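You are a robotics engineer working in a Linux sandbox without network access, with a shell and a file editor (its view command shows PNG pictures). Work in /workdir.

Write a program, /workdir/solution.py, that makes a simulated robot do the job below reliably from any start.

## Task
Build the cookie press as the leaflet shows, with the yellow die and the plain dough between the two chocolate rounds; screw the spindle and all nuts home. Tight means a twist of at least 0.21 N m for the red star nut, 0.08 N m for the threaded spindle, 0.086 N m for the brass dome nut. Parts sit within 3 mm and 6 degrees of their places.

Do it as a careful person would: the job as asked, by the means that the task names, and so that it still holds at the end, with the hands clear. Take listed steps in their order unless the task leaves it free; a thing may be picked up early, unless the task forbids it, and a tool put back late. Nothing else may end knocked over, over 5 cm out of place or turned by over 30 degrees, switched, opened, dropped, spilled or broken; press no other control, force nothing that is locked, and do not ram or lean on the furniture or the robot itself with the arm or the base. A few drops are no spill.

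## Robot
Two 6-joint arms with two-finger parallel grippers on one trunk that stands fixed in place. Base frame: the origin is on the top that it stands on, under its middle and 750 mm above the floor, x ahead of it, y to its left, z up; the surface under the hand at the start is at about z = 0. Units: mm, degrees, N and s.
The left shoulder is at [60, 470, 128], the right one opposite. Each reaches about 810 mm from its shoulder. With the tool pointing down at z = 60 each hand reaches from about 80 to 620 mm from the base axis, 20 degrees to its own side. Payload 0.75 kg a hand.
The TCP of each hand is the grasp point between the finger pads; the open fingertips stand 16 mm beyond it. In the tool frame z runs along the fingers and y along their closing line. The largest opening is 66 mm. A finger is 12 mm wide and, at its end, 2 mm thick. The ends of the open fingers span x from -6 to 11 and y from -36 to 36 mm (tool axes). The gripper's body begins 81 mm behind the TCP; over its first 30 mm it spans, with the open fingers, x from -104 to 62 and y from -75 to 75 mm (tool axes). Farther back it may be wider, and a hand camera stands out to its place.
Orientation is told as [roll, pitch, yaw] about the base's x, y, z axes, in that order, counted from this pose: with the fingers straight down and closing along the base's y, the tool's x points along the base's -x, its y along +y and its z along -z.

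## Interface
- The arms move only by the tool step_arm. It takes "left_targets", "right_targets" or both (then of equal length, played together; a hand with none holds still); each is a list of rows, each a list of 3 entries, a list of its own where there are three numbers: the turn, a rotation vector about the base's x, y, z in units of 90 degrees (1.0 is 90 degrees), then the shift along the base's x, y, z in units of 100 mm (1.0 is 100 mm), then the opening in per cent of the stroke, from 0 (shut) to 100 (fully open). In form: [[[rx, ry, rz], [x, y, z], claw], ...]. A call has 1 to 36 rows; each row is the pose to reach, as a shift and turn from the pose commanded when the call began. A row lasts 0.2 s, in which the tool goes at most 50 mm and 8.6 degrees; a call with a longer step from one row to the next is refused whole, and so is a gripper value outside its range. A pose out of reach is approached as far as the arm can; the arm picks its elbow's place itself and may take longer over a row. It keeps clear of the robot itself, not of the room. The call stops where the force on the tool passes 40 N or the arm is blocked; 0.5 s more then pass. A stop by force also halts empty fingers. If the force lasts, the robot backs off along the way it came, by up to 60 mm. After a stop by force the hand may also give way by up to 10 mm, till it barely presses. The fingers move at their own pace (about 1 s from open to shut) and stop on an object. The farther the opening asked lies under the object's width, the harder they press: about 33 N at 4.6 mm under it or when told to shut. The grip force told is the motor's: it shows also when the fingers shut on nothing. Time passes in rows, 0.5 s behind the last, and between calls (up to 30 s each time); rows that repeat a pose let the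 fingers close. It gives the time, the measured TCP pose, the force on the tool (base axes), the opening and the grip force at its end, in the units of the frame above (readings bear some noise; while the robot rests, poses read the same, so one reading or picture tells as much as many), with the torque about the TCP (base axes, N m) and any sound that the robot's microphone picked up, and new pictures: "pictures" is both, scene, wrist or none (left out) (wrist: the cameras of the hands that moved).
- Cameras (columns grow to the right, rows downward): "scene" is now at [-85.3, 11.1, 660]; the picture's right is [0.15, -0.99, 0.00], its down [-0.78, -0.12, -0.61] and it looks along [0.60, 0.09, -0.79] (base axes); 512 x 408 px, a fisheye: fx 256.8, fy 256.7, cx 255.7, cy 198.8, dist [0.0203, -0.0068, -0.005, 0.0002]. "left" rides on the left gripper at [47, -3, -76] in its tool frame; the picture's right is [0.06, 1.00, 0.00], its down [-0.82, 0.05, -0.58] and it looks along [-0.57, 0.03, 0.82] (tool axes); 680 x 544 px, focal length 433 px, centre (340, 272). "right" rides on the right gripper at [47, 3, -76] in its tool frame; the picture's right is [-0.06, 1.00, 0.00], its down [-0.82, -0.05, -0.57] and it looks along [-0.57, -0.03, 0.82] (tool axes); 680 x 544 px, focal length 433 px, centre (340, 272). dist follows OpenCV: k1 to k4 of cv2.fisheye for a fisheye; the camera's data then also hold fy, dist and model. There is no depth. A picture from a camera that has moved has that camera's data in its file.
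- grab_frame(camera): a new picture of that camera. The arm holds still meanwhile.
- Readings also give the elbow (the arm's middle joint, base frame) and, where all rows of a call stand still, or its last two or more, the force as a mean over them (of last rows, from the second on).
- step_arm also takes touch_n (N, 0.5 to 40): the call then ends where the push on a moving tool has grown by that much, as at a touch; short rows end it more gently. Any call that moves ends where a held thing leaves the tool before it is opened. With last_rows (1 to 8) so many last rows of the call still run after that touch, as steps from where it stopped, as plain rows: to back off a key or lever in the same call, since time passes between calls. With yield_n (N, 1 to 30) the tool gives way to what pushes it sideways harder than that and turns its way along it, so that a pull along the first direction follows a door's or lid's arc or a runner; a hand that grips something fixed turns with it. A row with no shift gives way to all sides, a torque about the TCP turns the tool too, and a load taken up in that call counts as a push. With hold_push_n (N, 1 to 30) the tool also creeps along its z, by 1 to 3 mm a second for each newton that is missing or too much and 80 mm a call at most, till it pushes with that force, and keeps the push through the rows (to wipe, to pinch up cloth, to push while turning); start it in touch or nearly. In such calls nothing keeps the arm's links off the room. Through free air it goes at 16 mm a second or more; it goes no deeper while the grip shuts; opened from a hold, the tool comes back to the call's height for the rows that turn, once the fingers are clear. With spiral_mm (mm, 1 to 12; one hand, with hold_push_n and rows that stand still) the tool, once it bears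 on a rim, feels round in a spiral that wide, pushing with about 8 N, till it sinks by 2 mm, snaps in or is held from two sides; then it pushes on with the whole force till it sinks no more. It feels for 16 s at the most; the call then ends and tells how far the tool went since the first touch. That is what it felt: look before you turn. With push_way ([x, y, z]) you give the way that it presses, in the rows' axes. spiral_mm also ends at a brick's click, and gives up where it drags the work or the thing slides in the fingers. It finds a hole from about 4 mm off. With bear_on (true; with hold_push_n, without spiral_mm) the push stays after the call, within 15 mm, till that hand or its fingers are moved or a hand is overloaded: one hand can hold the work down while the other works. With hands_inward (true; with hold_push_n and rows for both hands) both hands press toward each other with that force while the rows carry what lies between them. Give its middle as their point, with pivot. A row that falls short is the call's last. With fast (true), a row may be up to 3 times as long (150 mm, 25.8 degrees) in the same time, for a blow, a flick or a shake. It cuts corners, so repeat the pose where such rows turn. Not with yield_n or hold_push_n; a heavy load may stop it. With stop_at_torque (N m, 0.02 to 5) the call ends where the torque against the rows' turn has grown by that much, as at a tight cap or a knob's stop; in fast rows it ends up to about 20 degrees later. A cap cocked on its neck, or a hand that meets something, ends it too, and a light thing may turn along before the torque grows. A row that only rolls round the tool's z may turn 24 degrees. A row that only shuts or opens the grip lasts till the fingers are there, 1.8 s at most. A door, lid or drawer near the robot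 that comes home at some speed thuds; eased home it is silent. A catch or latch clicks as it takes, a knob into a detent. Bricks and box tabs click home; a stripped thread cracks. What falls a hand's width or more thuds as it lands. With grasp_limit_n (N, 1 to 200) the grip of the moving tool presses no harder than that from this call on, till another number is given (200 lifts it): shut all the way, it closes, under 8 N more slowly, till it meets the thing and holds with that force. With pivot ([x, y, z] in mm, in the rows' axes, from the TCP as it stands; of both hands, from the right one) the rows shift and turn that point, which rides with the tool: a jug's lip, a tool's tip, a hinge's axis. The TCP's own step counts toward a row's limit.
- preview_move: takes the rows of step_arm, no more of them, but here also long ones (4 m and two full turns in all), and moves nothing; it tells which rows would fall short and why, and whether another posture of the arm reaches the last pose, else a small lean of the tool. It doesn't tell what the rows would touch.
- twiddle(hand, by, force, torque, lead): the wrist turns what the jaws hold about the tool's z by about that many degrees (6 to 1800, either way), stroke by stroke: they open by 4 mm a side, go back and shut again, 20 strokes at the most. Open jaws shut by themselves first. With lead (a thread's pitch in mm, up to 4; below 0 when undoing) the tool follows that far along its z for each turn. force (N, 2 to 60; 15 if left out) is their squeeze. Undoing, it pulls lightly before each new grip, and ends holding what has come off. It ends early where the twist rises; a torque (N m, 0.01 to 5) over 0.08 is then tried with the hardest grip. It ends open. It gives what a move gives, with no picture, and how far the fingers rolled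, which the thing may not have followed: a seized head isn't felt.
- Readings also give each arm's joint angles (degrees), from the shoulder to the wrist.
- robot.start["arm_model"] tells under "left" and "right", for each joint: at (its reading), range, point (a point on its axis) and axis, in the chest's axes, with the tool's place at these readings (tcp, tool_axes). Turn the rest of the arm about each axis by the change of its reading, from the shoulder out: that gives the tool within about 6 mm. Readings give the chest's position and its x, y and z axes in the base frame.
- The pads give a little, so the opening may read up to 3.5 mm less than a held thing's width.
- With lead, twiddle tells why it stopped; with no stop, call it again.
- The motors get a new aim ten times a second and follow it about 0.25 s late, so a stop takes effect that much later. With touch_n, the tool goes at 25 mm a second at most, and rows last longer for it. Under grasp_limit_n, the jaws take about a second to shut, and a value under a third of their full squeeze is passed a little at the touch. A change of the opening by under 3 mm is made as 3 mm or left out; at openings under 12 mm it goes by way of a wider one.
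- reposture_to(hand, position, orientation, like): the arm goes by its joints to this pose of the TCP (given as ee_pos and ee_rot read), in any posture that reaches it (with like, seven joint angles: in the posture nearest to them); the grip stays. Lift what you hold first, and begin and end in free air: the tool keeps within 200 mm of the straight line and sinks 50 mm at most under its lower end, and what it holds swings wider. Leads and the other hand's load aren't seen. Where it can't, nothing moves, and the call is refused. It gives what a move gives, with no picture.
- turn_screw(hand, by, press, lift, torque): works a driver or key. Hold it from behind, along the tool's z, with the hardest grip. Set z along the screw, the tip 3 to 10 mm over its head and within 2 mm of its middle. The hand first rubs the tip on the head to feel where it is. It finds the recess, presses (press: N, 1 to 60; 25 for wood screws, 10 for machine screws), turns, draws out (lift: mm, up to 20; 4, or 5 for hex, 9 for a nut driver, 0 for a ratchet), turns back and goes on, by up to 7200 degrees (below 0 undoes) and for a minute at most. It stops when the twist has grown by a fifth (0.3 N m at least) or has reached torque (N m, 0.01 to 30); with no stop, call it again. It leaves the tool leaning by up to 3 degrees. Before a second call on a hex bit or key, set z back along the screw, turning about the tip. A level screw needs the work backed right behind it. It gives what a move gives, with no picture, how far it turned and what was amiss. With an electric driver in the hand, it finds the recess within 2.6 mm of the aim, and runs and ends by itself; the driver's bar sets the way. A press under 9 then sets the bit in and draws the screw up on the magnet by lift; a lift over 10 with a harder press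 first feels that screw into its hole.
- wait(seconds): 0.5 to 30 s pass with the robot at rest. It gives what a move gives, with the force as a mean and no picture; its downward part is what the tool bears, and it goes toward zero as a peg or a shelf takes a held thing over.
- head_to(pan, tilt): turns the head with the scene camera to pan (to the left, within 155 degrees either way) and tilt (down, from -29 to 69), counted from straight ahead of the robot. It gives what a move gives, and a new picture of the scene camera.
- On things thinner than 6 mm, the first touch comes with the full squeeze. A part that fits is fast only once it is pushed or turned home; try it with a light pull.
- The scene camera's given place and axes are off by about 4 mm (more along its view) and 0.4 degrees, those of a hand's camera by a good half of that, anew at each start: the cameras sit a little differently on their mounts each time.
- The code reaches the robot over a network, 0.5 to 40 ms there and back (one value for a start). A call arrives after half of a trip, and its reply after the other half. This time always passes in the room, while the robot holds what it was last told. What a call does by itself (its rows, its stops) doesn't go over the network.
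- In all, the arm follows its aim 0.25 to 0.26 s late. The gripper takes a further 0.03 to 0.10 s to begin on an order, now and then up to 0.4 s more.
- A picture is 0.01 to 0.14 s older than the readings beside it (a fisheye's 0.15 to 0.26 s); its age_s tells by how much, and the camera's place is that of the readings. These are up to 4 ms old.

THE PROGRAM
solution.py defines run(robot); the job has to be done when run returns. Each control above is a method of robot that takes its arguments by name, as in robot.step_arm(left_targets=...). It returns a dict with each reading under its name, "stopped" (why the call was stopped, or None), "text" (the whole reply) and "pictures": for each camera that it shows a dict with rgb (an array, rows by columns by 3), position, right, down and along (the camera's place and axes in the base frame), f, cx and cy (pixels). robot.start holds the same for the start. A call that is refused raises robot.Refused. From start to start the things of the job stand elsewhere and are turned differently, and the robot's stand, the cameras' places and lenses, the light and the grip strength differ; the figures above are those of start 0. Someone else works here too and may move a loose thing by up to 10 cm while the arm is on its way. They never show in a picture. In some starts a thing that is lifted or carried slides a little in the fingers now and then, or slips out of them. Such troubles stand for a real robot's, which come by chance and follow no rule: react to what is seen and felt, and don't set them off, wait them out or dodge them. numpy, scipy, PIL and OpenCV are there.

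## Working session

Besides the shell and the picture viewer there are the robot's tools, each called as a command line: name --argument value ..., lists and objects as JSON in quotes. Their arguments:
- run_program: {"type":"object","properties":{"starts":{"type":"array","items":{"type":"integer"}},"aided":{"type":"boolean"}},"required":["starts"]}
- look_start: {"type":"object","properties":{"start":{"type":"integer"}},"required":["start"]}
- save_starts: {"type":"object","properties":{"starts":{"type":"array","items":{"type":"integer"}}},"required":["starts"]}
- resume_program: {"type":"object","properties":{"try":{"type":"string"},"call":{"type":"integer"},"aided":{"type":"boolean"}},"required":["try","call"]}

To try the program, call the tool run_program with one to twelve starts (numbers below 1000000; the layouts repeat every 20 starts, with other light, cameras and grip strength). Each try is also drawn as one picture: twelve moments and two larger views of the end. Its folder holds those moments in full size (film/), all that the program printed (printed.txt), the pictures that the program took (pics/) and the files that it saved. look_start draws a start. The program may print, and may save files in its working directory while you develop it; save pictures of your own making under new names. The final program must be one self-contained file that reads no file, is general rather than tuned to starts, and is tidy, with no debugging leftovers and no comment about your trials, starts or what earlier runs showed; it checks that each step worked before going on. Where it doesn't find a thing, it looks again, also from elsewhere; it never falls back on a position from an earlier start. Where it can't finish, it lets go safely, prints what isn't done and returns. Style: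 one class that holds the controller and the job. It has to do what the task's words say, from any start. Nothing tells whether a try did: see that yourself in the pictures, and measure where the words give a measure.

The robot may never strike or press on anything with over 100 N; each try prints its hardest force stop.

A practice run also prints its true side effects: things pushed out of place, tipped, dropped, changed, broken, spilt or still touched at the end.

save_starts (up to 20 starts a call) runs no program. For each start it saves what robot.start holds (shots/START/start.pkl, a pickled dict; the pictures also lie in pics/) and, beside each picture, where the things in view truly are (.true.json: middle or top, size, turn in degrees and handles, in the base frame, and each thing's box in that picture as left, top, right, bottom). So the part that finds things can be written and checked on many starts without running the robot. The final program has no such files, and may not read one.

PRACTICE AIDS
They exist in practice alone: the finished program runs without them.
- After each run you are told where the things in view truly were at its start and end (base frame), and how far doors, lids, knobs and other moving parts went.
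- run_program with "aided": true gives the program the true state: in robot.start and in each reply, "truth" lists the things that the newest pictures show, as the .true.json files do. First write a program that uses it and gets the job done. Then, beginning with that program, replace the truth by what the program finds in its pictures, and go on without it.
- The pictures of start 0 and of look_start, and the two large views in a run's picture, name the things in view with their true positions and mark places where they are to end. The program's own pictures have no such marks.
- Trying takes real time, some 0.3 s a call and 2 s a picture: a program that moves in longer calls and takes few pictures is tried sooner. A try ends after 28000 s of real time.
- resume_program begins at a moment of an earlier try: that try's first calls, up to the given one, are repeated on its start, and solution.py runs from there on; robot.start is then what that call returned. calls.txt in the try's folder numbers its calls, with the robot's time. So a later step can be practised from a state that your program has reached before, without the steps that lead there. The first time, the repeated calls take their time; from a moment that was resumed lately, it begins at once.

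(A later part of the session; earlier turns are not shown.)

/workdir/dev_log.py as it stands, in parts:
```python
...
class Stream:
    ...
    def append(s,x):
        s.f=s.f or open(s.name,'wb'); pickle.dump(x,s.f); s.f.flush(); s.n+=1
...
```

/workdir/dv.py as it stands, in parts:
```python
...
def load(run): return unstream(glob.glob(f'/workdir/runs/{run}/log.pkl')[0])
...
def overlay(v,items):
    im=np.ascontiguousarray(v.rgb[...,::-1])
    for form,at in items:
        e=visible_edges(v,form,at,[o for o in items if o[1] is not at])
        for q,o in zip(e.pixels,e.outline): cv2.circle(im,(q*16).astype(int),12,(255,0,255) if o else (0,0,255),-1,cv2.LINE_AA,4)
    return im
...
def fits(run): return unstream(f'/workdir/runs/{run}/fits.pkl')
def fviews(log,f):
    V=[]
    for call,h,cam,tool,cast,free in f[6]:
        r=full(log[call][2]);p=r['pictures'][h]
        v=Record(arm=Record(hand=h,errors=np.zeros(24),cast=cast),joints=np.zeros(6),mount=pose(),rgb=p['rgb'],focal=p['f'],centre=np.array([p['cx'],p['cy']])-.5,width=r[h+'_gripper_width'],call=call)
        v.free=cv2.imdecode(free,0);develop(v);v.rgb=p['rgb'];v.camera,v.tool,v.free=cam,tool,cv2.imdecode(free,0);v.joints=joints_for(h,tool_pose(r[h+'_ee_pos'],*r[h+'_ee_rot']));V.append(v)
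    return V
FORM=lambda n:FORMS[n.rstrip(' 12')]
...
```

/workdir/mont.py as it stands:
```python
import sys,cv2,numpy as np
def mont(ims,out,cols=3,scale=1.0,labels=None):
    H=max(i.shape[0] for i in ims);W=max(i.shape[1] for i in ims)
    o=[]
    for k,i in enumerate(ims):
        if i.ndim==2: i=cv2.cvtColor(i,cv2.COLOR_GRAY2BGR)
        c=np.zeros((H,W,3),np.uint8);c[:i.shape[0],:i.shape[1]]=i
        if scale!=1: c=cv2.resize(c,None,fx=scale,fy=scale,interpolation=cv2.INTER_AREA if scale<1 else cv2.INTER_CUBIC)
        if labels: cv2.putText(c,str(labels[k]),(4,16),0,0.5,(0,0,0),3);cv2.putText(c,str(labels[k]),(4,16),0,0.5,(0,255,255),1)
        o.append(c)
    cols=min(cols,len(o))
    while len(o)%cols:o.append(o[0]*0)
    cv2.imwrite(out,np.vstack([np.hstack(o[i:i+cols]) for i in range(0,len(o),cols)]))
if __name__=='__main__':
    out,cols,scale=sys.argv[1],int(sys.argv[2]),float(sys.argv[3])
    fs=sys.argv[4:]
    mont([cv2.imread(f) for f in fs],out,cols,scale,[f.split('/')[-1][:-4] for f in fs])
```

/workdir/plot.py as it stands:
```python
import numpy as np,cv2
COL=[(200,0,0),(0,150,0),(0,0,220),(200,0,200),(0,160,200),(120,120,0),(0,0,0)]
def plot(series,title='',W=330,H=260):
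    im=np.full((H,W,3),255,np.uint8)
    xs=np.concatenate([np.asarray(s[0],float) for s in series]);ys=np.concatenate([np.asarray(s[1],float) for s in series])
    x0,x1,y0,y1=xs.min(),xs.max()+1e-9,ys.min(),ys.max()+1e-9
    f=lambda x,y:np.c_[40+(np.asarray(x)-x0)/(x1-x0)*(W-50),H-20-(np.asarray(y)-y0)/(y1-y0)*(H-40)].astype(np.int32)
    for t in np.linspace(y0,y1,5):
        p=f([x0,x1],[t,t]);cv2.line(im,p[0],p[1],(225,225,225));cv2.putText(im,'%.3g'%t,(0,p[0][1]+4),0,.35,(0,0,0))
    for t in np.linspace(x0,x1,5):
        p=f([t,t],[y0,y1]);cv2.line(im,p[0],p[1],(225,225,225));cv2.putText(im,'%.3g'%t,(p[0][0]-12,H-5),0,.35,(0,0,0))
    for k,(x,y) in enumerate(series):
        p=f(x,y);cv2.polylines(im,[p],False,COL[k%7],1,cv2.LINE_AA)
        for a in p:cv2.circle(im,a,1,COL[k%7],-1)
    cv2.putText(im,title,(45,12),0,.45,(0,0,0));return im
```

```bash
cd /workdir && cat src/30_vision.py src/20_parts.py
```

```text
# ------------------------------------------------------------------ vision

# Ranges of hue (degrees), saturation and value (per cent).
COLOURS = {"teal": ((160, 202), (18, 100), (10, 120)), "red": ((-15, 16), (42, 100), (15, 120)),
           "blue": ((202, 245), (35, 100), (15, 120)), "yellow": ((36, 60), (45, 100), (35, 120)),
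           "brass": ((32, 68), (40, 100), (12, 120)), "cream": ((35, 62), (20, 50), (36, 120)),
           "brown": ((5, 40), (26, 70), (5, 48)), "wood": ((20, 40), (28, 68), (25, 120)),
           "white": ((-60, 300), (0, 17), (45, 120)), "black": ((-60, 300), (0, 32), (0, 44)),
           "steel": ((-60, 300), (0, 55), (22, 120)), "clear": ((-60, 300), (0, 100), (0, 120)),
           "board or mat": ((15, 170), (14, 100), (12, 120)), "cloth": ((35, 170), (56, 100), (10, 120))}


def project(view, points):
    local = (points - view.camera[:3, 3]) @ view.camera[:3, :3]
    return local[..., :2] / np.maximum(local[..., 2:], 1.0) * view.focal + view.centre


def rays(view, pixels):
    return at_height((pixels - view.centre) / view.focal, 1) @ view.camera[:3, :3].T


def sample(image, pixels):
    """Bilinear values at a two-dimensional array of pixels; zero outside."""
    return cv2.remap(image, pixels.astype(np.float32), None, cv2.INTER_LINEAR)


def pixels_of(image, pixels):
    return image[tuple(pixels.round().astype(int).T[::-1])]


def hidden(solids, eye, points):
    """Which points are behind the solids, as seen from eye (all in the solids' frame)."""
    ray = eye - points
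    length = norm(ray)
    ray = ray / length[:, None] + 1e-9
    flat = (ray[:, :2] ** 2).sum(1)

    def through(centre, radius):
        start = points[:, :2] - centre
        middle = -(start * ray[:, :2]).sum(1) / flat
        half = np.sqrt(np.maximum(middle ** 2 - ((start ** 2).sum(1) - radius ** 2) / flat, 0))
        return middle - half, middle + half

    result = np.zeros(len(points), bool)
    for s in solids:
        if s.round:
            enter, leave = through(s.centre, s.outline)
        else:
            corners, _, normals = sides(s.outline)
            rate = ray[:, :2] @ normals.T
            cross = ((corners * normals).sum(1) - points[:, :2] @ normals.T) / rate
            enter, leave = np.where(rate < 0, cross, -1e9).max(1), np.where(rate > 0, cross, 1e9).min(1)
        low, high = (s.bottom - points[:, 2]) / ray[:, 2], (s.top - points[:, 2]) / ray[:, 2]
        enter = np.maximum(np.maximum(enter, np.minimum(low, high)), 1.0 + max(s.rounding))
        leave = np.minimum(np.minimum(leave, np.maximum(low, high)), length)
        inside = leave > enter
        for x, y, radius in s.holes:
            first, last = through([x, y], radius + 0.3)
            inside &= (first > enter) | (last < leave)
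        result |= inside
    return result


def contour(form, eye):
    """Points, tangents and outward directions of the edges that face eye, and which are outline."""
    place, first, second, rounding = np.split(form.edges, [3, 6, 9], 1)
    sight = eye - place
    facing = ((first * sight).sum(1) > 0).astype(int) + ((second * sight).sum(1) > 0)
    place, first, second, rounding, sight, outline = (
        a[facing > 0] for a in (place, first, second, rounding, sight, facing == 1))
    tangent, between = unit(np.cross(first, second)), first + second
    outward = unit(np.cross(tangent, sight))
    outward *= np.sign((outward * between).sum(1))[:, None]
    core = place - rounding * between / (1 + (first * second).sum(1))[:, None]
    points = core + rounding * np.where(outline[:, None], outward, unit(between))
    parts = [(points, tangent, outward, outline)]
    flanks = form.flanks[norm(eye[:2] - form.flanks[:, :2]) > form.flanks[:, 3] + 1]
    sight = eye[:2] - flanks[:, :2]
    for sign in (1, -1):
        bearing = np.arctan2(sight[:, 1], sight[:, 0]) + sign * np.arccos(flanks[:, 3] / norm(sight))
        outward = at_height(np.c_[np.cos(bearing), np.sin(bearing)], 0)
        parts.append((flanks[:, :3] + flanks[:, 3:] * outward, Z + 0 * outward, outward, np.ones(len(flanks), bool)))
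    return [np.concatenate(column) for column in zip(*parts)]


def uncovered(eye, points, others, through="clear"):
    """Which points no other thing hides from eye, bar those of the colour that it sees through."""
    seen = np.ones(len(points), bool)
    middle = points.mean(0)
    spread = norm(points - middle).max()
    for form, at in others:
        gap = norm(np.cross(middle_of(form, at) - eye, unit(middle - eye)))
        if form.colour != through and gap < spread + np.hypot(form.radius, form.height / 2):
            back = inverse(at)
            seen &= ~hidden(form.solids, carry(back, eye), carry(back, points))
    return seen


def in_sight(view, points, others):
    """Which points lie in the picture, clear of the fingers and of other things."""
    return (sample(view.free, project(view, points)[None])[0] > 0) & uncovered(view.camera[:3, 3], points, others)


def visible_edges(view, form, at, others=()):
    eye = carry(inverse(at), view.camera[:3, 3])
    points, tangent, outward, outline = contour(form, eye)
    if form.colour != "clear":
        bare = ~hidden(form.solids, eye, points)
        points, tangent, outward, outline = points[bare], tangent[bare], outward[bare], outline[bare]
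    seen = in_sight(view, carry(at, points), others)
    pixels, ahead, aside = (project(view, carry(at, p[seen])) for p in (points, points + tangent, points + outward))
    normal = unit(ahead - pixels)[:, ::-1] * [1, -1]
    normal *= np.where(((aside - pixels) * normal).sum(1) < 0, -1, 1)[:, None]
    return Record(points=carry(at, points[seen]), pixels=pixels, normal=normal, outline=outline[seen],
                  weight=norm(ahead - pixels) / np.maximum(norm(aside - pixels), 1e-6), share=seen.mean())


def edge_profiles(view, edges, reach, clear):
    """Edge strength (0 to 1) across each edge point, at half-pixel steps within reach."""
    steps = np.arange(-reach - 3, reach + 3.1, 0.5)
    across = edges.pixels[:, None] + edges.normal[:, None] * steps[:, None]
    along = edges.normal[:, None, ::-1] * [1, -1]
    values = np.mean([sample(view.lab, across + along * k) for k in ((-4, -2, 0, 2, 4) if clear else (-1.5, 0, 1.5))], 0)
    sharp = values[:, 8:-4] - values[:, 4:-8] - 0.2 * (values[:, 12:] - values[:, :-12])
    strength = norm(sharp) / 100
    return steps[6:-6], strength / (strength + (2.0 if clear else 5.0))


def covariance(slack, axes=np.eye(3)):
    """The covariance of an offset with these standard deviations along and about the axes."""
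    both = np.kron(np.eye(2), axes[:3, :3])
    return slack if np.ndim(slack) == 2 else both @ np.diag(np.square(slack)) @ both.T


def fit(views, form, at, prior, slack, others=(), reaches=(7, 4, 3, 2, 2)):
    """The pose near `at` whose edges lie on those in the pictures.

    slack tells how far the pose may stray from prior: a standard deviation for
    each part of offset(), or their covariance.
    """
    stiffness = np.linalg.inv(covariance(slack))
    for reach in reaches:
        matrix, pull = stiffness.copy(), -stiffness @ offset(at, prior)
        for view in views:
            edges = visible_edges(view, form, at, others)
            if len(edges.points) < 6:
                continue
            steps, strength = edge_profiles(view, edges, reach + 1, form.colour == "clear")
            before, here, after = strength[:, :-2], strength[:, 1:-1], strength[:, 2:]
            merit = here ** 2 * ((here >= before) & (here >= after)) * np.exp(-(steps[1:-1] / reach) ** 2)
            pick = np.arange(len(merit)), merit.argmax(1)
            curve = np.minimum((before + after - 2 * here)[pick], -1e-6)
            miss = steps[1:-1][pick[1]] + 0.25 * (before - after)[pick] / curve
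            local = carry(inverse(view.camera), edges.points)
            rate = np.c_[edges.normal, -(edges.normal * local[:, :2]).sum(1) / local[:, 2]]
            rate = rate * view.focal / local[:, 2:] @ view.camera[:3, :3].T
            rate = np.c_[rate, np.radians(np.cross(edges.points - at[:3, 3], rate))]
            weight = merit[pick] * edges.weight * np.where(edges.outline, 1.0, 0.4) / (0.8 * reach) ** 2
            matrix += rate.T @ (rate * weight[:, None])
            pull += rate.T @ (miss * weight)
        at = stepped(at, np.linalg.solve(matrix, pull))
    return at


def evidence(views, form, at, others=()):
    """How well (0 to 1) the pictures show this form's edges and colour at this pose."""
    found, expected, tinted, rim = 0.0, 15.0, 2.0, 4.0
    for view in views:
        edges = visible_edges(view, form, at, others)
        if len(edges.points) < 6:
            continue
        steps, strength = edge_profiles(view, edges, 1.5, form.colour == "clear")
        grain = pixels_of(view.grain, edges.pixels + edges.normal * steps[strength.argmax(1), None]) / 100
        doubled = (edges.normal @ [1, 1j]) ** 2
        aligned = np.clip((grain[:, 0] * doubled.real + grain[:, 1] * doubled.imag - 0.4) / 0.4, 0, 1)
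        weight = edges.weight * np.where(edges.outline, 1.0, 0.5)
        found += weight @ (aligned * np.minimum(strength.max(1) / 0.6, 1))
        expected += weight.sum()
        bare = edges.outline & uncovered(view.camera[:3, 3], edges.points, others, None)
        inside = (edges.pixels - 2.5 * edges.normal)[bare]
        tinted += has_colour(pixels_of(view.hsv, inside), form.colour).sum()
        rim += len(inside)
    return found / expected * min(1, tinted / rim / 0.45)


def has_colour(hsv, colour):
    low, high = ((np.transpose(COLOURS[colour]) + [60, 0, 0]) // [2, 1, 1]).astype(np.uint8)
    return ((hsv >= low) & (hsv <= high)).all(-1)


def orient(view):
    """Gives a view its true camera pose and the mask of what the fingers leave free."""
    view.tool = true_chain(view.arm, view.joints)[0]
    view.camera = view.tool @ mount_error(view.arm) @ view.mount
    free = np.ones(view.rgb.shape[:2], np.uint8)
    for sign in (1, -1):
        corners = project(view, carry(view.tool, finger_corners(view.width, sign)))
        cv2.fillConvexPoly(free, cv2.convexHull(corners.astype(np.int32)), 0)
    view.free = cv2.erode(free, np.ones((13, 13)), borderValue=0)
    return view


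def develop(view):
    """Turns a view's picture into its colours, the grain of its edges and their strength by direction."""
    rgb, view.rgb = (view.rgb / (255 * view.arm.cast)).astype(np.float32), None
    lab = cv2.cvtColor(rgb, cv2.COLOR_RGB2Lab)
    hsv = cv2.cvtColor(cv2.GaussianBlur(rgb, (0, 0), 0.8), cv2.COLOR_RGB2HSV)
    smooth = cv2.GaussianBlur(lab, (0, 0), 0.8)
    slope = cv2.Scharr(smooth, -1, 1, 0, scale=1 / 16) + 1j * cv2.Scharr(smooth, -1, 0, 1, scale=1 / 16)
    doubled = (slope ** 2).sum(2)
    tensor = cv2.GaussianBlur(np.dstack([doubled.real, doubled.imag, np.abs(doubled)]), (0, 0), 1.0)
    grain, contrast = tensor[..., :2] / (tensor[..., 2:] + 1e-6), tensor[::2, ::2, 2:]
    ridges = np.clip((grain[::2, ::2] @ circle(1, 8).T - 0.3) / 0.5, 0, 1) * contrast / (contrast + 9)
    view.hsv = np.dstack([(hsv[..., 0] + 60) % 360 / 2, 100 * hsv[..., 1:]]).astype(np.uint8)
    view.lab, view.grain = (100 * lab).astype(np.int16), (100 * grain).astype(np.int8)
    view.ridges = (255 * ridges).astype(np.uint8)
    return view


def hide(view, form, at):
    """Masks out of a view what a thing covers."""
    if form.colour != "clear":
        pixels = grid(range(0, view.free.shape[0], 4), range(0, view.free.shape[1], 4), [0])[:, 1::-1]
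        eye, back = view.camera[:3, 3], inverse(at)
        covered = hidden(form.solids, carry(back, eye), carry(back, eye + 500 * rays(view, pixels)))
        bare = np.ones_like(view.free)
        bare[::4, ::4] = ~covered.reshape(bare[::4, ::4].shape)
        view.free = view.free * cv2.erode(bare, np.ones((13, 13)))


def colour_cast(views):
    """A camera's tint, given that most of the room is grey or white."""
    pixels = np.vstack([view.rgb[::8, ::8][view.free[::8, ::8] > 0] for view in views]).astype(float)
    pixels = pixels[(pixels.min(1) > 40) & (pixels.max(1) < 250)]
    return np.median(pixels / pixels.mean(1)[:, None], 0)


# ------------------------------------------------------------------- parts
# A part's origin is the middle of its underside, and its z is up as fitted.


def solid(outline, bottom, top, x=0.0, holes=(), rounding=(0.8, 0.8), crests=()):
    """An upright cylinder (a radius) or convex prism (corners); holes are (x, y, radius), crests a thread's heights."""
    return Record(outline=outline, bottom=bottom, top=top, centre=np.array([x, 0.0]),
                  holes=holes, rounding=rounding, crests=crests, round=np.isscalar(outline))


def oblong(length, width):
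    return np.array([[1, 1], [-1, 1], [-1, -1], [1, -1]]) * [length / 2, width / 2]


def circle(radius, count, phase=0.0):
    angles = np.radians(phase) + np.arange(count) * 2 * np.pi / count
    return radius * np.c_[np.cos(angles), np.sin(angles)]


def bore(radius):
    return [(0.0, 0.0, radius)]


def at_height(points, z):
    return np.c_[points, np.broadcast_to(z, len(points))]


def sides(corners):
    """The start, run and outward normal of each side of a polygon."""
    run = np.roll(corners, -1, 0) - corners
    return corners, run, unit(run[:, ::-1] * [1, -1])


def edge_table(solids, spacing):
    """Points along all edges: place, the two faces' normals and the edge's rounding."""
    rows = []

    def add(points, first, second, rounding):
        rows.append(np.c_[points, first + 0 * points, second + 0 * points, np.full(len(points), rounding)])

    for s in solids:
        rims = []
        for x, y, radius, outward in ([(*s.centre, s.outline, 1)] if s.round else []) + [(*h, -1) for h in s.holes]:
            ring = circle(1, max(12, int(2 * np.pi * radius / spacing)))
            rims.append((ring * radius + [x, y], ring * outward))
        if not s.round:
            corners, runs, normals = sides(s.outline)
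            heights = np.arange(s.bottom + s.rounding[0] + spacing / 2, s.top - s.rounding[1], spacing)
            for corner, run, normal, before in zip(corners, runs, normals, np.roll(normals, 1, 0)):
                shares = np.linspace(0, 1, int(norm(run) / spacing) + 2)[1:-1, None]
                rims.append((corner + shares * run, normal + 0 * shares))
                add(np.r_[corner, 0] + np.outer(heights, Z), np.r_[normal, 0], np.r_[before, 0], s.rounding[1])
        for points, normals in rims:
            add(at_height(points, s.bottom), at_height(normals, 0), -Z, s.rounding[0])
            add(at_height(points, s.top), at_height(normals, 0), Z, s.rounding[1])
            for z in s.crests:
                add(at_height(points, z), unit(at_height(normals, 0.3)), unit(at_height(normals, -0.3)), 0)
    return np.vstack(rows)


def flank_table(solids, spacing):
    """Points along the axes of all cylinders, with their radii."""
    return np.array([[*s.centre, z, s.outline] for s in solids if s.round
                     for z in np.arange(s.bottom + s.rounding[0] + spacing / 2, s.top - s.rounding[1], spacing)]
                    ).reshape(-1, 4)


def shape(colour, solids, spacing=3.0, repeat=0, clarity=0.85, tilts=(0, 25, 90, 180)):
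    """A kind of thing.

    repeat is the turn about its z after which it is the same again (0 if it is round), clarity
    the evidence that good pictures give of it, and tilts are those at which it can come to lie.
    """
    edges, flanks = edge_table(solids, spacing), flank_table(solids, spacing)
    skin = [edges[:, :3]] + [at_height(circle(r, max(6, int(r))) + [x, y], z) for x, y, z, r in flanks[::2]]
    skin = np.vstack(skin)
    return Record(solids=solids, edges=edges, flanks=flanks, skin=skin, height=skin[:, 2].max(),
                  radius=norm(skin[:, :2]).max(), colour=colour, repeat=repeat, clarity=clarity, tilts=tilts)
```

```bash
cd /workdir && grep -n "def polish" -A22 src/35_search.py; cat > /tmp/a.py <<'E'
from dv import *
ims=[]
for run,c in (('025_start3',487),('025_start9',490)):
    log=load(run)
    for f in fits(run):
        if f[0]==c and f[1]=='base':
            for v in fviews(log,f): ims.append(overlay(v,[(FORM('base'),f[3])]))
mont(ims,'v/a.png',2)
E
./py /tmp/a.py; ./lv 025_start3 | awk -F'[][ ]' '$2>469 && $2<490' | grep -v "feel\|settle" | cut -c1-150
```

```text
116:def polish(views, form, at, near, far, others, dice, tries=16):
117-    """The evidence for and the pose of a thing expected at `at`.
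118-
119-    It is fitted within the slack `near`; fits from random starts within `far`
120-    take its place only if they are clearly better.
121-    """
122-    best = fit(views, form, at, at, near, others)
123-    score = evidence(views, form, best, others)
124-    bar = score + 0.07
125-    for step in dice.multivariate_normal(np.zeros(6), covariance(far), tries):
126-        start = stepped(at, step)
127-        place = fit(views, form, start, start, far, others, reaches=(16, 10, 6, 4, 3, 2, 2))
128-        found = evidence(views, form, place, others)
129-        if found > bar:
130-            best, score, bar = place, found, found
131-    return score, best
132-
133-
134-def leaflet_points(spots, dice):
135-    """Points all over the leaflet, which is the plane that holds most of the spots."""
136-    spots = spots[(spots[:, 2] > 30) & (spots[:, 0] < 720)]
137-    trios = spots[dice.integers(len(spots), size=(100, 3))]
138-    normals = unit(np.cross(trios[:, 1] - trios[:, 0], trios[:, 2] - trios[:, 0]) + 1e-6)
[470 803s] fit spacer 1 0.8 [-0.56 0.88 0.38 -0.08 0.05 0.] [100.72 109.5 61.92]
[470 803s] within spacer 1 [1.03 -0.15 0.38] 0.1
[470 803s] STATE 10 call 470
[470 803s] option left -10 0.41 1.16 [-1. -3. 27. -1. 59. -1.] [-74. 16. -10. -1. 76. -5.]
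[470 803s] option left 10 0.44 1.19 [-1. 10. 10. -2. 82. -0.] [-72. 15. -8. -4. 75. -162.]
[470 803s] option left -20 0.43 0.56 [-1. -9. 35. -1. 47. -2.] [-74. 10. 1. 1. 61. -6.]
[470 803s] option left 20 0.48 0.82 [-0. 17. 2. -2. 94. -0.] [-67. 12. -1. -16. 67. -134.]
[470 803s] within spacer 2 [187.96 -462.47 -51.63] 0.0
[470 803s] travel left 18 2 [-1. -15. 32. -1. 56. -2.]
[472 810s] fit spacer 2 0.7 [0.5 -0.16 -0.08 -0.01 -0. -0.] [411.33 457.22 9.58]
[480 818s] gripped spacer 2 17.0 24.6
[481 820s] travel left 18 2 [-74. 13. -34. 1. 94. -5.]
[483 826s] fit spacer 2 0.69 [-0.19 -0.71 -0.27 -0.04 -0.18 -0.05] [185.18 9.7 224.09]
[483 826s] travel left 18 2 [-71. 12. -31. -1. 92. -1.]
[485 830s] fit spacer 2 0.69 [-0.04 -0.54 -0.07 0.15 0.05 -0.] [209.23 21.46 215.68]
[485 830s] travel left 18 2 [-78. 13. -33. 2. 93. -8.]
[487 833s] fit spacer 2 0.71 [-0.05 0.47 -0.28 0.28 0.26 0.04] [161.22 4.51 212.89]
[487 833s] fit base 0.0 [0. 0. 0. 0. 0. 0.] [143.27 60.31 -0.44]
[487 833s] SETBACK spacer 2 the base is no longer there
[487 833s] travel left 18 3 [-62. 20. -6. -4. 58. 10.]
[489 841s] fit spacer 2 0.7 [0.08 -0.01 -0.12 0.04 -0.02 -0.01] [286.51 -1.06 21.3]
```

View /workdir/v/a.png

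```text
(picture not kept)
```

```bash
cd /workdir && ./lv 025_start2 | awk -F'[][ ]' '$2>152 && $2<167' | cut -c1-170; echo; ./lv 025_start0 | awk -F'[][ ]' '$2>204 && $2<262' | grep -v "settle\|option" | cut -c1-150|head -50; echo; ./lv 025_start4 | awk -F'[][ ]' '$2>1100 && $2<1135' | cut -c1-150 | head -20
```

```text
[153 309s] feel [0.68 -0.01 -84.82 -0.06 -0.12 0.35] 0.0 [-0.3,-6,4.5] 57.4
[154 310s] feel [0.89 -0.25 -81.08 0.17 -0.13 0.3] 1.4 [-0.5,-0.6,1.4] 57.4
[155 311s] feel [0.85 -0.27 -80.64 0.76 0.03 0.32] 7.4 [-0.9,-1.7,11.9] 57.4
[156 314s] stir 1.5 [0.07 -0.08 -0.1]
[157 317s] stir 2.5 [0.01 -0.03 0.]
[158 318s] feel [0.89 -0.19 -80.31 1.62 0.31 0.35] 13.5 [-0.2,-2.6,14.9] 57.4
[159 321s] stir 3.5 [-0.02 -0.03 -0.14]
[159 321s] lowered cradle [-0.91 0.16 80.17 -1.75 -0.26 -0.35]
[163 325s] travel left 18 2 [-85. -5. 36. 22. 34. -46.]
[164 330s] ODD ['stops so far: 1,the hardest at 53 N','stopped in row 20 (left hand): the force on the tool passed its limit at 53 N (the readings are from after the stop
[164 330s] SETBACK cradle stopped in row 20 (left hand): the force on the tool passed its limit at 53 N (the readings are from after the stop); the commanded pose is now 
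[164 330s] travel left 18 1 [-85. -5. 36. 22. 34. -46.]
[165 332s] ODD ['stops so far: 2,the hardest at 63 N','stopped in row 4 (left hand): the force on the tool passed its limit at 63 N (the readings are from after the stop)
[165 332s] SETBACK cradle stopped in row 4 (left hand): the force on the tool passed its limit at 63 N (the readings are from after the stop); the commanded pose is now t
[165 332s] travel left 18 1 [-85. -5. 36. 22. 34. -46.]
[166 333s] ODD ['stops so far: 3,the hardest at 63 N','stopped in row 4 (left hand): the force on the tool passed its limit at 49 N (the readings are from after the stop)
[166 333s] SETBACK cradle stopped in row 4 (left hand): the force on the tool passed its limit at 49 N (the readings are from after the stop); the commanded pose is now t
[166 333s] travel left 18 1 [-85. -5. 36. 22. 34. -46.]

[205 367s] feel [-0.14 -0.67 -0.55 0.2 0.02 -0.28] 0.0 [-1.3,-0.4,3.6] 43.4
[205 367s] entered yellow die 3.5 [0.14 0.67 13.55 -0.2 -0.02 0.28]
[205 367s] lowered yellow die [0.14 0.67 0.55 -0.2 -0.02 -0.]
[208 371s] travel right 18 1 [40. 26. -18. 11. 79. -75.]
[210 376s] fit yellow die 0.79 [0.8 0.26 -1.42 -0.57 -0.3 -0.07] [387.96 -70.93 21.63]
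[210 376s] within yellow die [0.8 0.26 -1.42] 0.6
[210 376s] STATE 3 call 210
[210 376s] within cup [216.12 -138.12 -41.71] 0.5
[210 376s] travel right 18 1 [51. 26. -10. -0. 63. 8.]
[212 383s] fit cup 0.81 [-0.09 -0. -0.29 -0.01 0.01 0.] [387.06 -71.19 9.76]
[214 386s] feel [2.17 6.15 1.86 0.91 -0.99 0.41] 0.0 [1.3,0.9,2.7] 66.0
[223 395s] gripped cup 23.4 32.6
[223 395s] SETBACK cup the grip on the cup failed
[225 397s] travel right 18 1 [55. 16. -2. -4. 67. 32.]
[227 401s] travel right 18 1 [42. 19. -7. 9. 71. -51.]
[229 405s] fit cup 0.06 [0.08 0.18 -0.62 -0.24 -0.07 0.02] [387.14 -71. 9.13]
[229 405s] travel right 18 1 [61. 36. -34. -9. 90. 102.]
[231 412s] fit cup 0.06 [-0.03 0.28 -0.4 0.25 0.21 -0.02] [387.03 -70.91 9.36]
[231 412s] travel right 18 1 [64. 38. -45. -9. 99. 103.]
[233 415s] travel right 18 1 [50. 35. -43. 1. 108. 3.]
[235 420s] search cup 0.44 (array([357.78,-46.9 , 27.77]),np.float64(90))
[235 420s] travel right 18 1 [36. 35. -40. 11. 96. -97.]
[237 426s] search cup 0.46 (array([357.61,-47.13, 27.75]),np.float64(90))
[237 426s] travel right 18 1 [33. 43. -54. 11. 102. -96.]
[239 430s] travel right 18 1 [40. 13. -5. 6. 73. -26.]
[241 435s] search cup 0.49 (array([358.47,-47.08, 37.43]),np.float64(90))
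[241 435s] travel right 18 1 [57. 20. -16. -7. 80. 59.]
[243 440s] search cup 0.38 (array([356.95,-46.7 , 27.78]),np.float64(90))
[243 440s] travel right 18 1 [60. 17. -16. 10. 92. 69.]
[245 444s] travel right 18 1 [44. 10. -1. 11. 79. -80.]
[247 450s] search cup 0.43 (array([360.83,-54.6 , 28.14]),np.float64(90))
[247 450s] travel right 18 1 [41. -17. 43. 29. 43. -55.]
[249 456s] search cup 0.36 (array([358.24,-49.39, 28.16]),np.float64(90))
[249 456s] travel right 18 1 [45. 21. -4. 21. 48. -39.]
[251 461s] travel right 18 1 [72. 12. 1. -22. 55. 51.]
[253 465s] search cup 0.38 (array([344.77,-49.16, 38.]),np.float64(90))
[253 465s] travel right 18 1 [20. -29. 20. 1. 99. 21.]
[254 469s] travel left 18 1 [-31. 1. 24. -26. 44. 56.]
[256 473s] search cup 0.4 (array([363.32,-56.11, 37.44]),np.float64(90))
[256 473s] travel left 18 1 [-21. -29. 20. 1. 99. -21.]
[257 478s] travel right 18 1 [32. -8. 21. 1. 66. 4.]
[259 481s] travel right 18 1 [15. 8. 2. 11. 78. -81.]
[261 485s] search cup 0 False
[261 485s] travel right 18 1 [31. 15. -12. 11. 87. 90.]

[1103 1543s] travel left 18 1 [-78. 8. -14. -9. 88. 51.]
[1105 1548s] fit star nut 2 0.86 [1.4 1.47 1.66 -0.31 0.12 3.08] [103.08 32.76 187.18]
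[1105 1548s] within star nut 2 [1.88 0.75 1.66] 0.3
[1105 1548s] STATE 14 call 1105
[1105 1548s] option left 30 1.12 0.55 [-62. 12. 56. 84. 58. -155.] [-25. 24. 2. 20. 85. 38.]
[1105 1548s] option left -40 0.9 0.71 [-58. 7. 55. 76. 49. 36.] [7. 13. 23. -45. 65. 118.]
[1105 1548s] option left 40 1.03 0.58 [-57. 6. 54. 76. 49. -142.] [-30. 26. 2. 29. 88. 41.]
[1105 1548s] travel left 18 2 [-72. 6. 56. 73. 63. -150.]
[1107 1557s] fit spindle 0.63 [1.13 0.45 -0.02 0.08 1.26 -0.29] [392.38 342.01 23.35]
[1109 1559s] feel [11.45 1.84 -6.86 -0.33 0.13 -0.05] 0.0 [-1.3,-1.4,1.9] 40.9
[1110 1560s] feel [5.47 -2.59 -1.58 -0.18 -0.57 -0.41] 0.0 [-2.4,2,3.1] 40.9
[1111 1561s] feel [1.75 -1.91 0.63 -0.37 -0.22 0.43] 0.0 [-2.6,2.8,3.2] 40.9
[1111 1561s] settle [1.75 -1.91 0.63 -0.37 -0.22 0.43]
[1112 1562s] settle [1.17 -1.76 1.6 -0.5 -0.16 0.17]
[1113 1563s] settle [0.41 -1.27 0.78 -0.03 0.13 -0.58]
[1114 1564s] settle [-0.63 1.1 0.49 0.12 0.19 0.07]
[1115 1565s] settle [-0.31 -0.09 0.03 -0.05 0.34 -0.3]
[1116 1566s] gripped spindle 26.0 32.8
[1117 1568s] travel left 18 2 [-25. 20. -1. 20. 91. 41.]
[1119 1574s] fit spindle 0.68 [-1.3 3.03 -2.25 3.86 1.31 -1.] [423.33 382.26 53.35]
```

```bash
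cd /workdir && cat src/15_body.py; ls runs/025_start2 runs/025_start2/film
```

```text
# --------------------------------------------------------------- clearance
# The hand and its load are convex bodies in the tool frame; all else is points.

FINGER = np.array([*product((-4, 8), (0, 2), [16]), *product((-29, 30), (4, 26), (-45, -56))], float)
FACES = unit(np.array([*(d for d in product((-1, 0, 1), repeat=3) if any(d)),
                       (61, 0, 22), (-61, 0, 25), (0, 61, 24), (0, -61, 24)], float))
HAND_BOXES = (((-20, 20), (-62, 62), (-77, -55)), ((-19, 19), (-75, 75), (-100, -77)),
              ((-110, -38), (-22, 22), (-137, -98)), ((-40, 14), (-25, 25), (-135, -88)),
              ((14, 62), (-13, 13), (-104, -74)), ((-38, 38), (-20, 20), (-235, -135)),
              ((-24, 24), (-38, 38), (-235, -135)))
FOREARM_RADIUS = 38
JOINT_LEVERS = np.array([8.0, 8.0, 6.0, 3.5, 3.5, 1.8])


def finger_corners(opening, sign):
    return (FINGER + Y * opening / 2) * [1, sign, 1]


def hand_body(opening, load=None):
    """The hand at this opening, with the points of what it holds."""
    bodies = [finger_corners(opening, 1), finger_corners(opening, -1)]
    bodies += [np.array(list(product(*box)), float) for box in HAND_BOXES] + ([] if load is None else [load])
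    return Record(limits=np.array([(body @ FACES.T).max(0) for body in bodies], np.float32),
                  corners=np.vstack(bodies))


def hand_gap(body, tool, points, enough=25.0):
    """The least distance of the points from the hand, counted up to `enough`."""
    local = carry(inverse(tool), points)
    local = local[((local > body.corners.min(0) - enough) & (local < body.corners.max(0) + enough)).all(1)]
    heights = (FACES @ local.T).astype(np.float32)
    return (heights - body.limits[:, :, None]).max(1).min(initial=enough)


def arm_gap(arm, body, joints, points, enough=25.0):
    """The least distance of hand and forearm from the points and the table."""
    tool, knots, _ = true_chain(arm, joints)
    run, local = knots[4] - knots[2], points[points[:, 2] > knots[4, 2] - FOREARM_RADIUS - enough] - knots[2]
    forearm = norm(local - np.outer(np.clip(local @ run / (run @ run), 0, 1), run)).min(initial=1e3)
    return min(hand_gap(body, tool, points, enough), forearm - FOREARM_RADIUS, carry(tool, body.corners)[:, 2].min())


def grid(xs, ys, zs):
    return np.array(list(product(xs, ys, zs)), float)


def robot_points():
    """The mast, which leans back, and the arms' pedestals."""
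    mast = grid((-40, 0, 42), (-42, -21, 0, 21, 42), range(0, 76, 15))
    pole = grid((20, 52), (-20, 0, 20), range(75, 520, 18))
    pole[:, 0] -= pole[:, 2] / 3
    ring = grid(range(-105, 106, 21), range(-105, 106, 21), (10, 45, 80))
    ring = ring[np.abs(norm(ring[:, :2]) - 95) < 14]
    return np.vstack([mast, pole] + [ring + SHOULDER[hand] * [1, 1, 0] for hand in HANDS])


def route(arm, body, goal, points, margin, dice):
    """Joint stations that lead to goal clear of the points (a lazy roadmap), or None."""
    ends = np.array([arm.joints, goal])
    nodes = list(ends)
    shifts = [(share, Z * rise) for share in (0, 1) for rise in (30, 60, 100, 150, 200)]
    shifts += zip(np.clip(dice.uniform(-0.3, 1.3, 150), 0, 1), dice.normal(Z * 70, 70, (150, 3)))
    for share, shift in shifts:
        tool = moved(true_chain(arm, ends[0] + share * (goal - ends[0]))[0], shift)
        nodes.append(np.clip(readings_for(arm, tool), JOINT_LOW, JOINT_HIGH))
    end_gaps = np.array([arm_gap(arm, body, joints, points) for joints in ends])

    def clear(joints):
        needed = (0.8 * end_gaps - 0.5 + 0.008 * margin * norm((joints - ends) * JOINT_LEVERS)).min()
        return arm_gap(arm, body, joints, points) > min(margin, needed)

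    nodes = np.array(nodes[:2] + [joints for joints in nodes[2:] if clear(joints)])
    lengths, checked = norm((nodes[:, None] - nodes) * JOINT_LEVERS) + 40, set()
    for _ in range(600):
        onward = dijkstra(lengths, indices=1, return_predecessors=True)[1]
        if onward[0] < 0:
            break
        way = [0]
        while way[-1] != 1:
            way.append(onward[way[-1]])
        for a, b in zip(way, way[1:]):
            between = np.linspace(nodes[a], nodes[b], int(lengths[a, b] / 7))[1:-1]
            if (a, b) not in checked and not all(map(clear, dice.permutation(between))):
                lengths[a, b] = lengths[b, a] = 0
                break
            checked.add((a, b))
        else:
            return nodes[way[1:]]
    return None


runs/025_start2:
calls.txt
film
film.png
fits.pkl
log.pkl
log.txt
pics
printed.txt
solution.py
state-1.pkl
state0.pkl
state1.pkl
stateend.pkl

runs/025_start2/film:
00_0s.png
01_20s.png
02_37s.png
03_54s.png
04_112s.png
05_133s.png
06_163s.png
07_194s.png
08_219s.png
09_265s.png
10_294s.png
11_343s.png
```

```bash
cd /workdir && cat > /tmp/a.py <<'E'
from dv import *
log=load('025_start0')
for c in range(211,224):
    n,k,r=log[c];t=k['right_targets'];print(c,len(t),np.array(t[-1][1])*100,np.array(t[-1][0])*90,r['right_ee_pos'],r['right_ee_rot'],r['right_ft_force'],r['right_gripper_width'],[(x['centre'],x['tilt']) for x in r.get('truth') or [] if 'cup' in x['name']])
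ims=[cv2.imread('runs/025_start2/film/11_343s.png'),cv2.imread('runs/025_start0/film/'+sorted(os.listdir('runs/025_start0/film'))[-1])]
mont(ims,'v/a.png',2)
E
./py /tmp/a.py;  ./lv 025_start4 | awk -F'[][ ]' '$2>1118' | cut -c1-130 | grep -v "settle\|travel" | head -50
```

```text
211 13 [-31.8   49.52 -49.68] [ -0.26   2.32 -69.24] [391.3, -77.3, 106.4] [0.9, -12.3, 43.3] [1.4, 0.6, 16.3] 66.0 [([389.0, -71.0, 25.0], 0)]
212 1 [0.   0.   0.06] [ 0. -0.  0.] [390.1, -76.3, 106.5] [0.9, -12.4, 43.4] [1.5, 0.7, 15.6] 66.0 [([389.0, -71.0, 25.0], 0)]
213 4 [ -4.49   3.07 -36.57] [-0.99  1.72 -0.52] [373.5, -69.8, 58.9] [1.7, -8.9, 43.7] [0.9, 0.4, 9.8] 65.8 [([389.0, -71.0, 26.0], 2)]
214 2 [  8.79  -2.12 -13.26] [-0.13 -0.38 -0.6 ] [386.7, -77.5, 41.6] [1.3, -8.7, 42.3] [1.3, 0.9, 2.7] 66.0 [([396.0, -85.0, 36.0], 61)]
215 2 [-0.3   3.57  2.9 ] [ 1.16 -0.48  0.48] [386.5, -74.2, 40.9] [1.8, -9.3, 42.2] [2.3, 3.6, 0.9] 66.0 [([396.0, -85.0, 36.0], 61)]
216 2 [1.83 2.7  2.95] [ 0.36 -0.63  0.43] [386.6, -73.8, 40.9] [1.7, -9.5, 42.6] [-2.5, -3.6, 1.8] 66.0 [([396.0, -85.0, 36.0], 61)]
217 2 [0.85 1.19 1.35] [ 0.18 -0.26  0.04] [387.4, -72.1, 43.6] [1.7, -9.6, 42.7] [-6.4, -7.9, -0.3] 66.0 [([396.0, -85.0, 36.0], 61)]
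218 2 [-0.32 -0.43 -1.21] [-0.1  -0.08 -0.09] [388.4, -70.5, 44.0] [1.5, -10.1, 42.9] [-2.0, -3.5, 1.8] 66.0 [([396.0, -85.0, 36.0], 61)]
219 2 [-1.05 -0.44 -0.22] [-0.32  0.08 -0.02] [388.6, -70.2, 43.9] [1.5, -10.2, 42.9] [3.8, 2.5, 1.7] 66.0 [([396.0, -85.0, 36.0], 61)]
220 2 [ 0.01 -0.77 -0.13] [-0.22  0.   -0.14] [387.7, -71.6, 43.6] [1.2, -9.8, 43.0] [1.4, 0.9, 1.2] 66.0 [([396.0, -85.0, 36.0], 61)]
221 2 [0.48 0.93 0.22] [ 0.18 -0.26 -0.11] [387.7, -71.6, 43.5] [1.2, -9.8, 43.0] [1.2, 1.4, 1.2] 66.0 [([396.0, -85.0, 36.0], 61)]
222 2 [0.54 0.03 0.08] [ 0.04 -0.13 -0.19] [388.0, -71.1, 43.5] [1.3, -10.0, 42.6] [0.4, 0.3, 0.5] 66.0 [([396.0, -85.0, 36.0], 61)]
223 2 [-0.  0. -0.] [0. 0. 0.] [390.3, -72.1, 43.7] [0.8, -10.3, 42.7] [1.6, 1.9, 1.2] 23.4 [([388.0, -78.0, 38.0], 81)]
[1119 1574s] fit spindle 0.68 [-1.3 3.03 -2.25 3.86 1.31 -1.] [423.33 382.26 53.35]
[1121 1578s] fit spindle 0.67 [0.01 0.17 0.17 0.33 0.1 -0.04] [456.39 361.9 47.35]
[1123 1581s] fit spindle 0.64 [0.09 0.12 0.11 0.23 0.05 0.09] [391.43 339.92 46.78]
[1123 1581s] fit holder 0.75 [-0.56 -0.87 -0.04 -0.01 -0.02 -0.] [424.18 378.54 10.27]
[1125 1585s] feel [0.71 1.45 -7.66 0.27 0.23 0.16] 0.0 [1.3,0,1.8] 26.0
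[1126 1586s] feel [-0.43 0.37 -2.39 0.27 -0.06 -0.06] 0.0 [-1.7,0.1,1.4] 26.0
[1127 1587s] feel [1.31 -0.47 0.76 -0.2 -0.82 -0.1] 0.0 [-5.5,3,-1.1] 26.0
[1132 1592s] feel [-1.93 0.71 -1.85 0.33 0.35 0.02] 0.0 [6.4,-2.4,-0.8] 26.0
[1133 1592s] feel [-1.57 -0.01 -1.39 0.15 0.28 0.12] 0.8 [0.6,-0.1,2.2] 26.0
[1134 1593s] feel [0.45 -0.55 -0.05 0.02 -0.25 -0.09] 0.0 [-1,0.7,0.2] 26.0
[1135 1594s] feel [-0.18 -0.27 -2.95 0.02 -0.25 0.12] 0.7 [2.1,-1.2,6.3] 26.0
[1136 1595s] feel [-0.14 -0.34 -2.89 -0.2 -0.23 0.36] 3.1 [3.3,-3,11.7] 26.0
[1137 1596s] feel [-0.29 -0.21 -2.76 -0.17 -0.03 0.44] 5.2 [2.4,-1.9,14.6] 26.0
[1138 1599s] stir 1.5 [0.52 -0.65 0.08]
[1139 1600s] feel [-0.91 0.64 -2.74 -0.21 0.36 0.21] 7.5 [1.3,-1.6,14.9] 26.0
[1140 1603s] stir 2.5 [0.99 -1.67 -0.13]
[1141 1604s] feel [-2.01 2.31 -2.52 -0.21 0.65 0.73] 9.4 [1.4,-3.1,15.3] 26.0
[1142 1607s] stir 3.5 [0.82 -1.7 -1.06]
[1143 1608s] feel [-2.73 4.05 -1.36 0.01 0.93 0.81] 9.3 [-3.9,-0.7,12.1] 25.8
[1143 1608s] entered spindle 4.6 [2.73 -4.05 19.36 -0.01 -0.93 -0.81]
[1144 1611s] stir 1.5 [0.1 0.06 0.1]
[1145 1614s] stir 2.5 [0.28 -0.87 -0.24]
[1146 1617s] stir 3.5 [-0.27 -0.44 -0.32]
[1147 1618s] feel [-3.59 6.72 -18.18 0.37 1.14 0.24] 14.4 [-2.9,-2.6,17.8] 25.8
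[1147 1618s] lowered spindle [3.59 -6.72 18.18 -0.37 -1.14 -0.24]
[1153 1627s] fit spindle 0.23 [0.63 -0.28 0.18 0.02 -1.16 0.55] [428.41 371.33 28.73]
[1155 1631s] fit spindle 0.17 [0.32 -0.16 0.31 -0.1 -0.75 2.37] [428.1 371.45 28.86]
[1159 1641s] search spindle 0.49 (array([460.49,357.86, 24.03]),np.float64(90))
[1159 1641s] SETBACK spindle no grip takes the spindle to its place
[1163 1650s] fit spindle 0.54 [5.22 -0.76 -4.92 -4.82 -4.34 -4.95] [458.58 399.51 19.11]
[1167 1658s] fit base 0.78 [1.02 0.17 0.2 1.65 -0.99 0.77] [160.95 58.06 -0.28]
[1167 1658s] within spindle [414.83 183.57 -164.94] 87.1
[1167 1658s] SETBACK spindle the spindle cannot be gripped
[1171 1669s] fit spindle 0.39 [0.76 -0.31 -0.09 -1.1 -0.54 -1.04] [459.67 400.31 23.81]
[1175 1681s] fit base 0.78 [0.48 -0.09 -0.46 -0.02 0.7 -0.54] [161.58 58.21 -0.78]
[1175 1681s] within spindle [412.01 193.71 -155.61] 86.5
[1175 1681s] SETBACK spindle the spindle cannot be gripped
[1179 1692s] fit spindle 0.37 [0. -0.12 0.07 -0.91 -0.67 -0.17] [461.59 400.46 23.97]
[1183 1705s] fit base 0.71 [-0.14 0.89 1.18 -0.83 -0.81 0.85] [161.64 58.62 -0.93]
[1183 1705s] within spindle [415.99 184.49 -160.17] 87.2
[1183 1705s] SETBACK spindle the spindle cannot be gripped
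[1187 1716s] fit spindle 0.37 [-0.05 -0.1 -0.49 -0.87 0.68 -0.35] [461.8 400.7 23.78]
[1191 1728s] fit base 0.74 [0.31 -0.51 -0.01 -0.22 0.03 0.01] [161.84 58.2 -0.31]
[1191 1728s] within spindle [409.81 201.03 -145.96] 89.7
[1191 1728s] SETBACK spindle the spindle cannot be gripped
[1195 1738s] fit spindle 0.38 [-0.02 -0.56 0.01 -1.14 -0.63 -0.51] [461.45 400.4 23.84]
[1199 1751s] fit base 0.76 [-0.59 0.35 -0.04 -0.73 -0.22 -0.29] [161.98 55.43 0.03]
[1199 1751s] within spindle [412.7 194.46 -145.48] 89.7
[1199 1751s] SETBACK spindle the spindle cannot be gripped
[1199 1751s] STATE end call 1199
```

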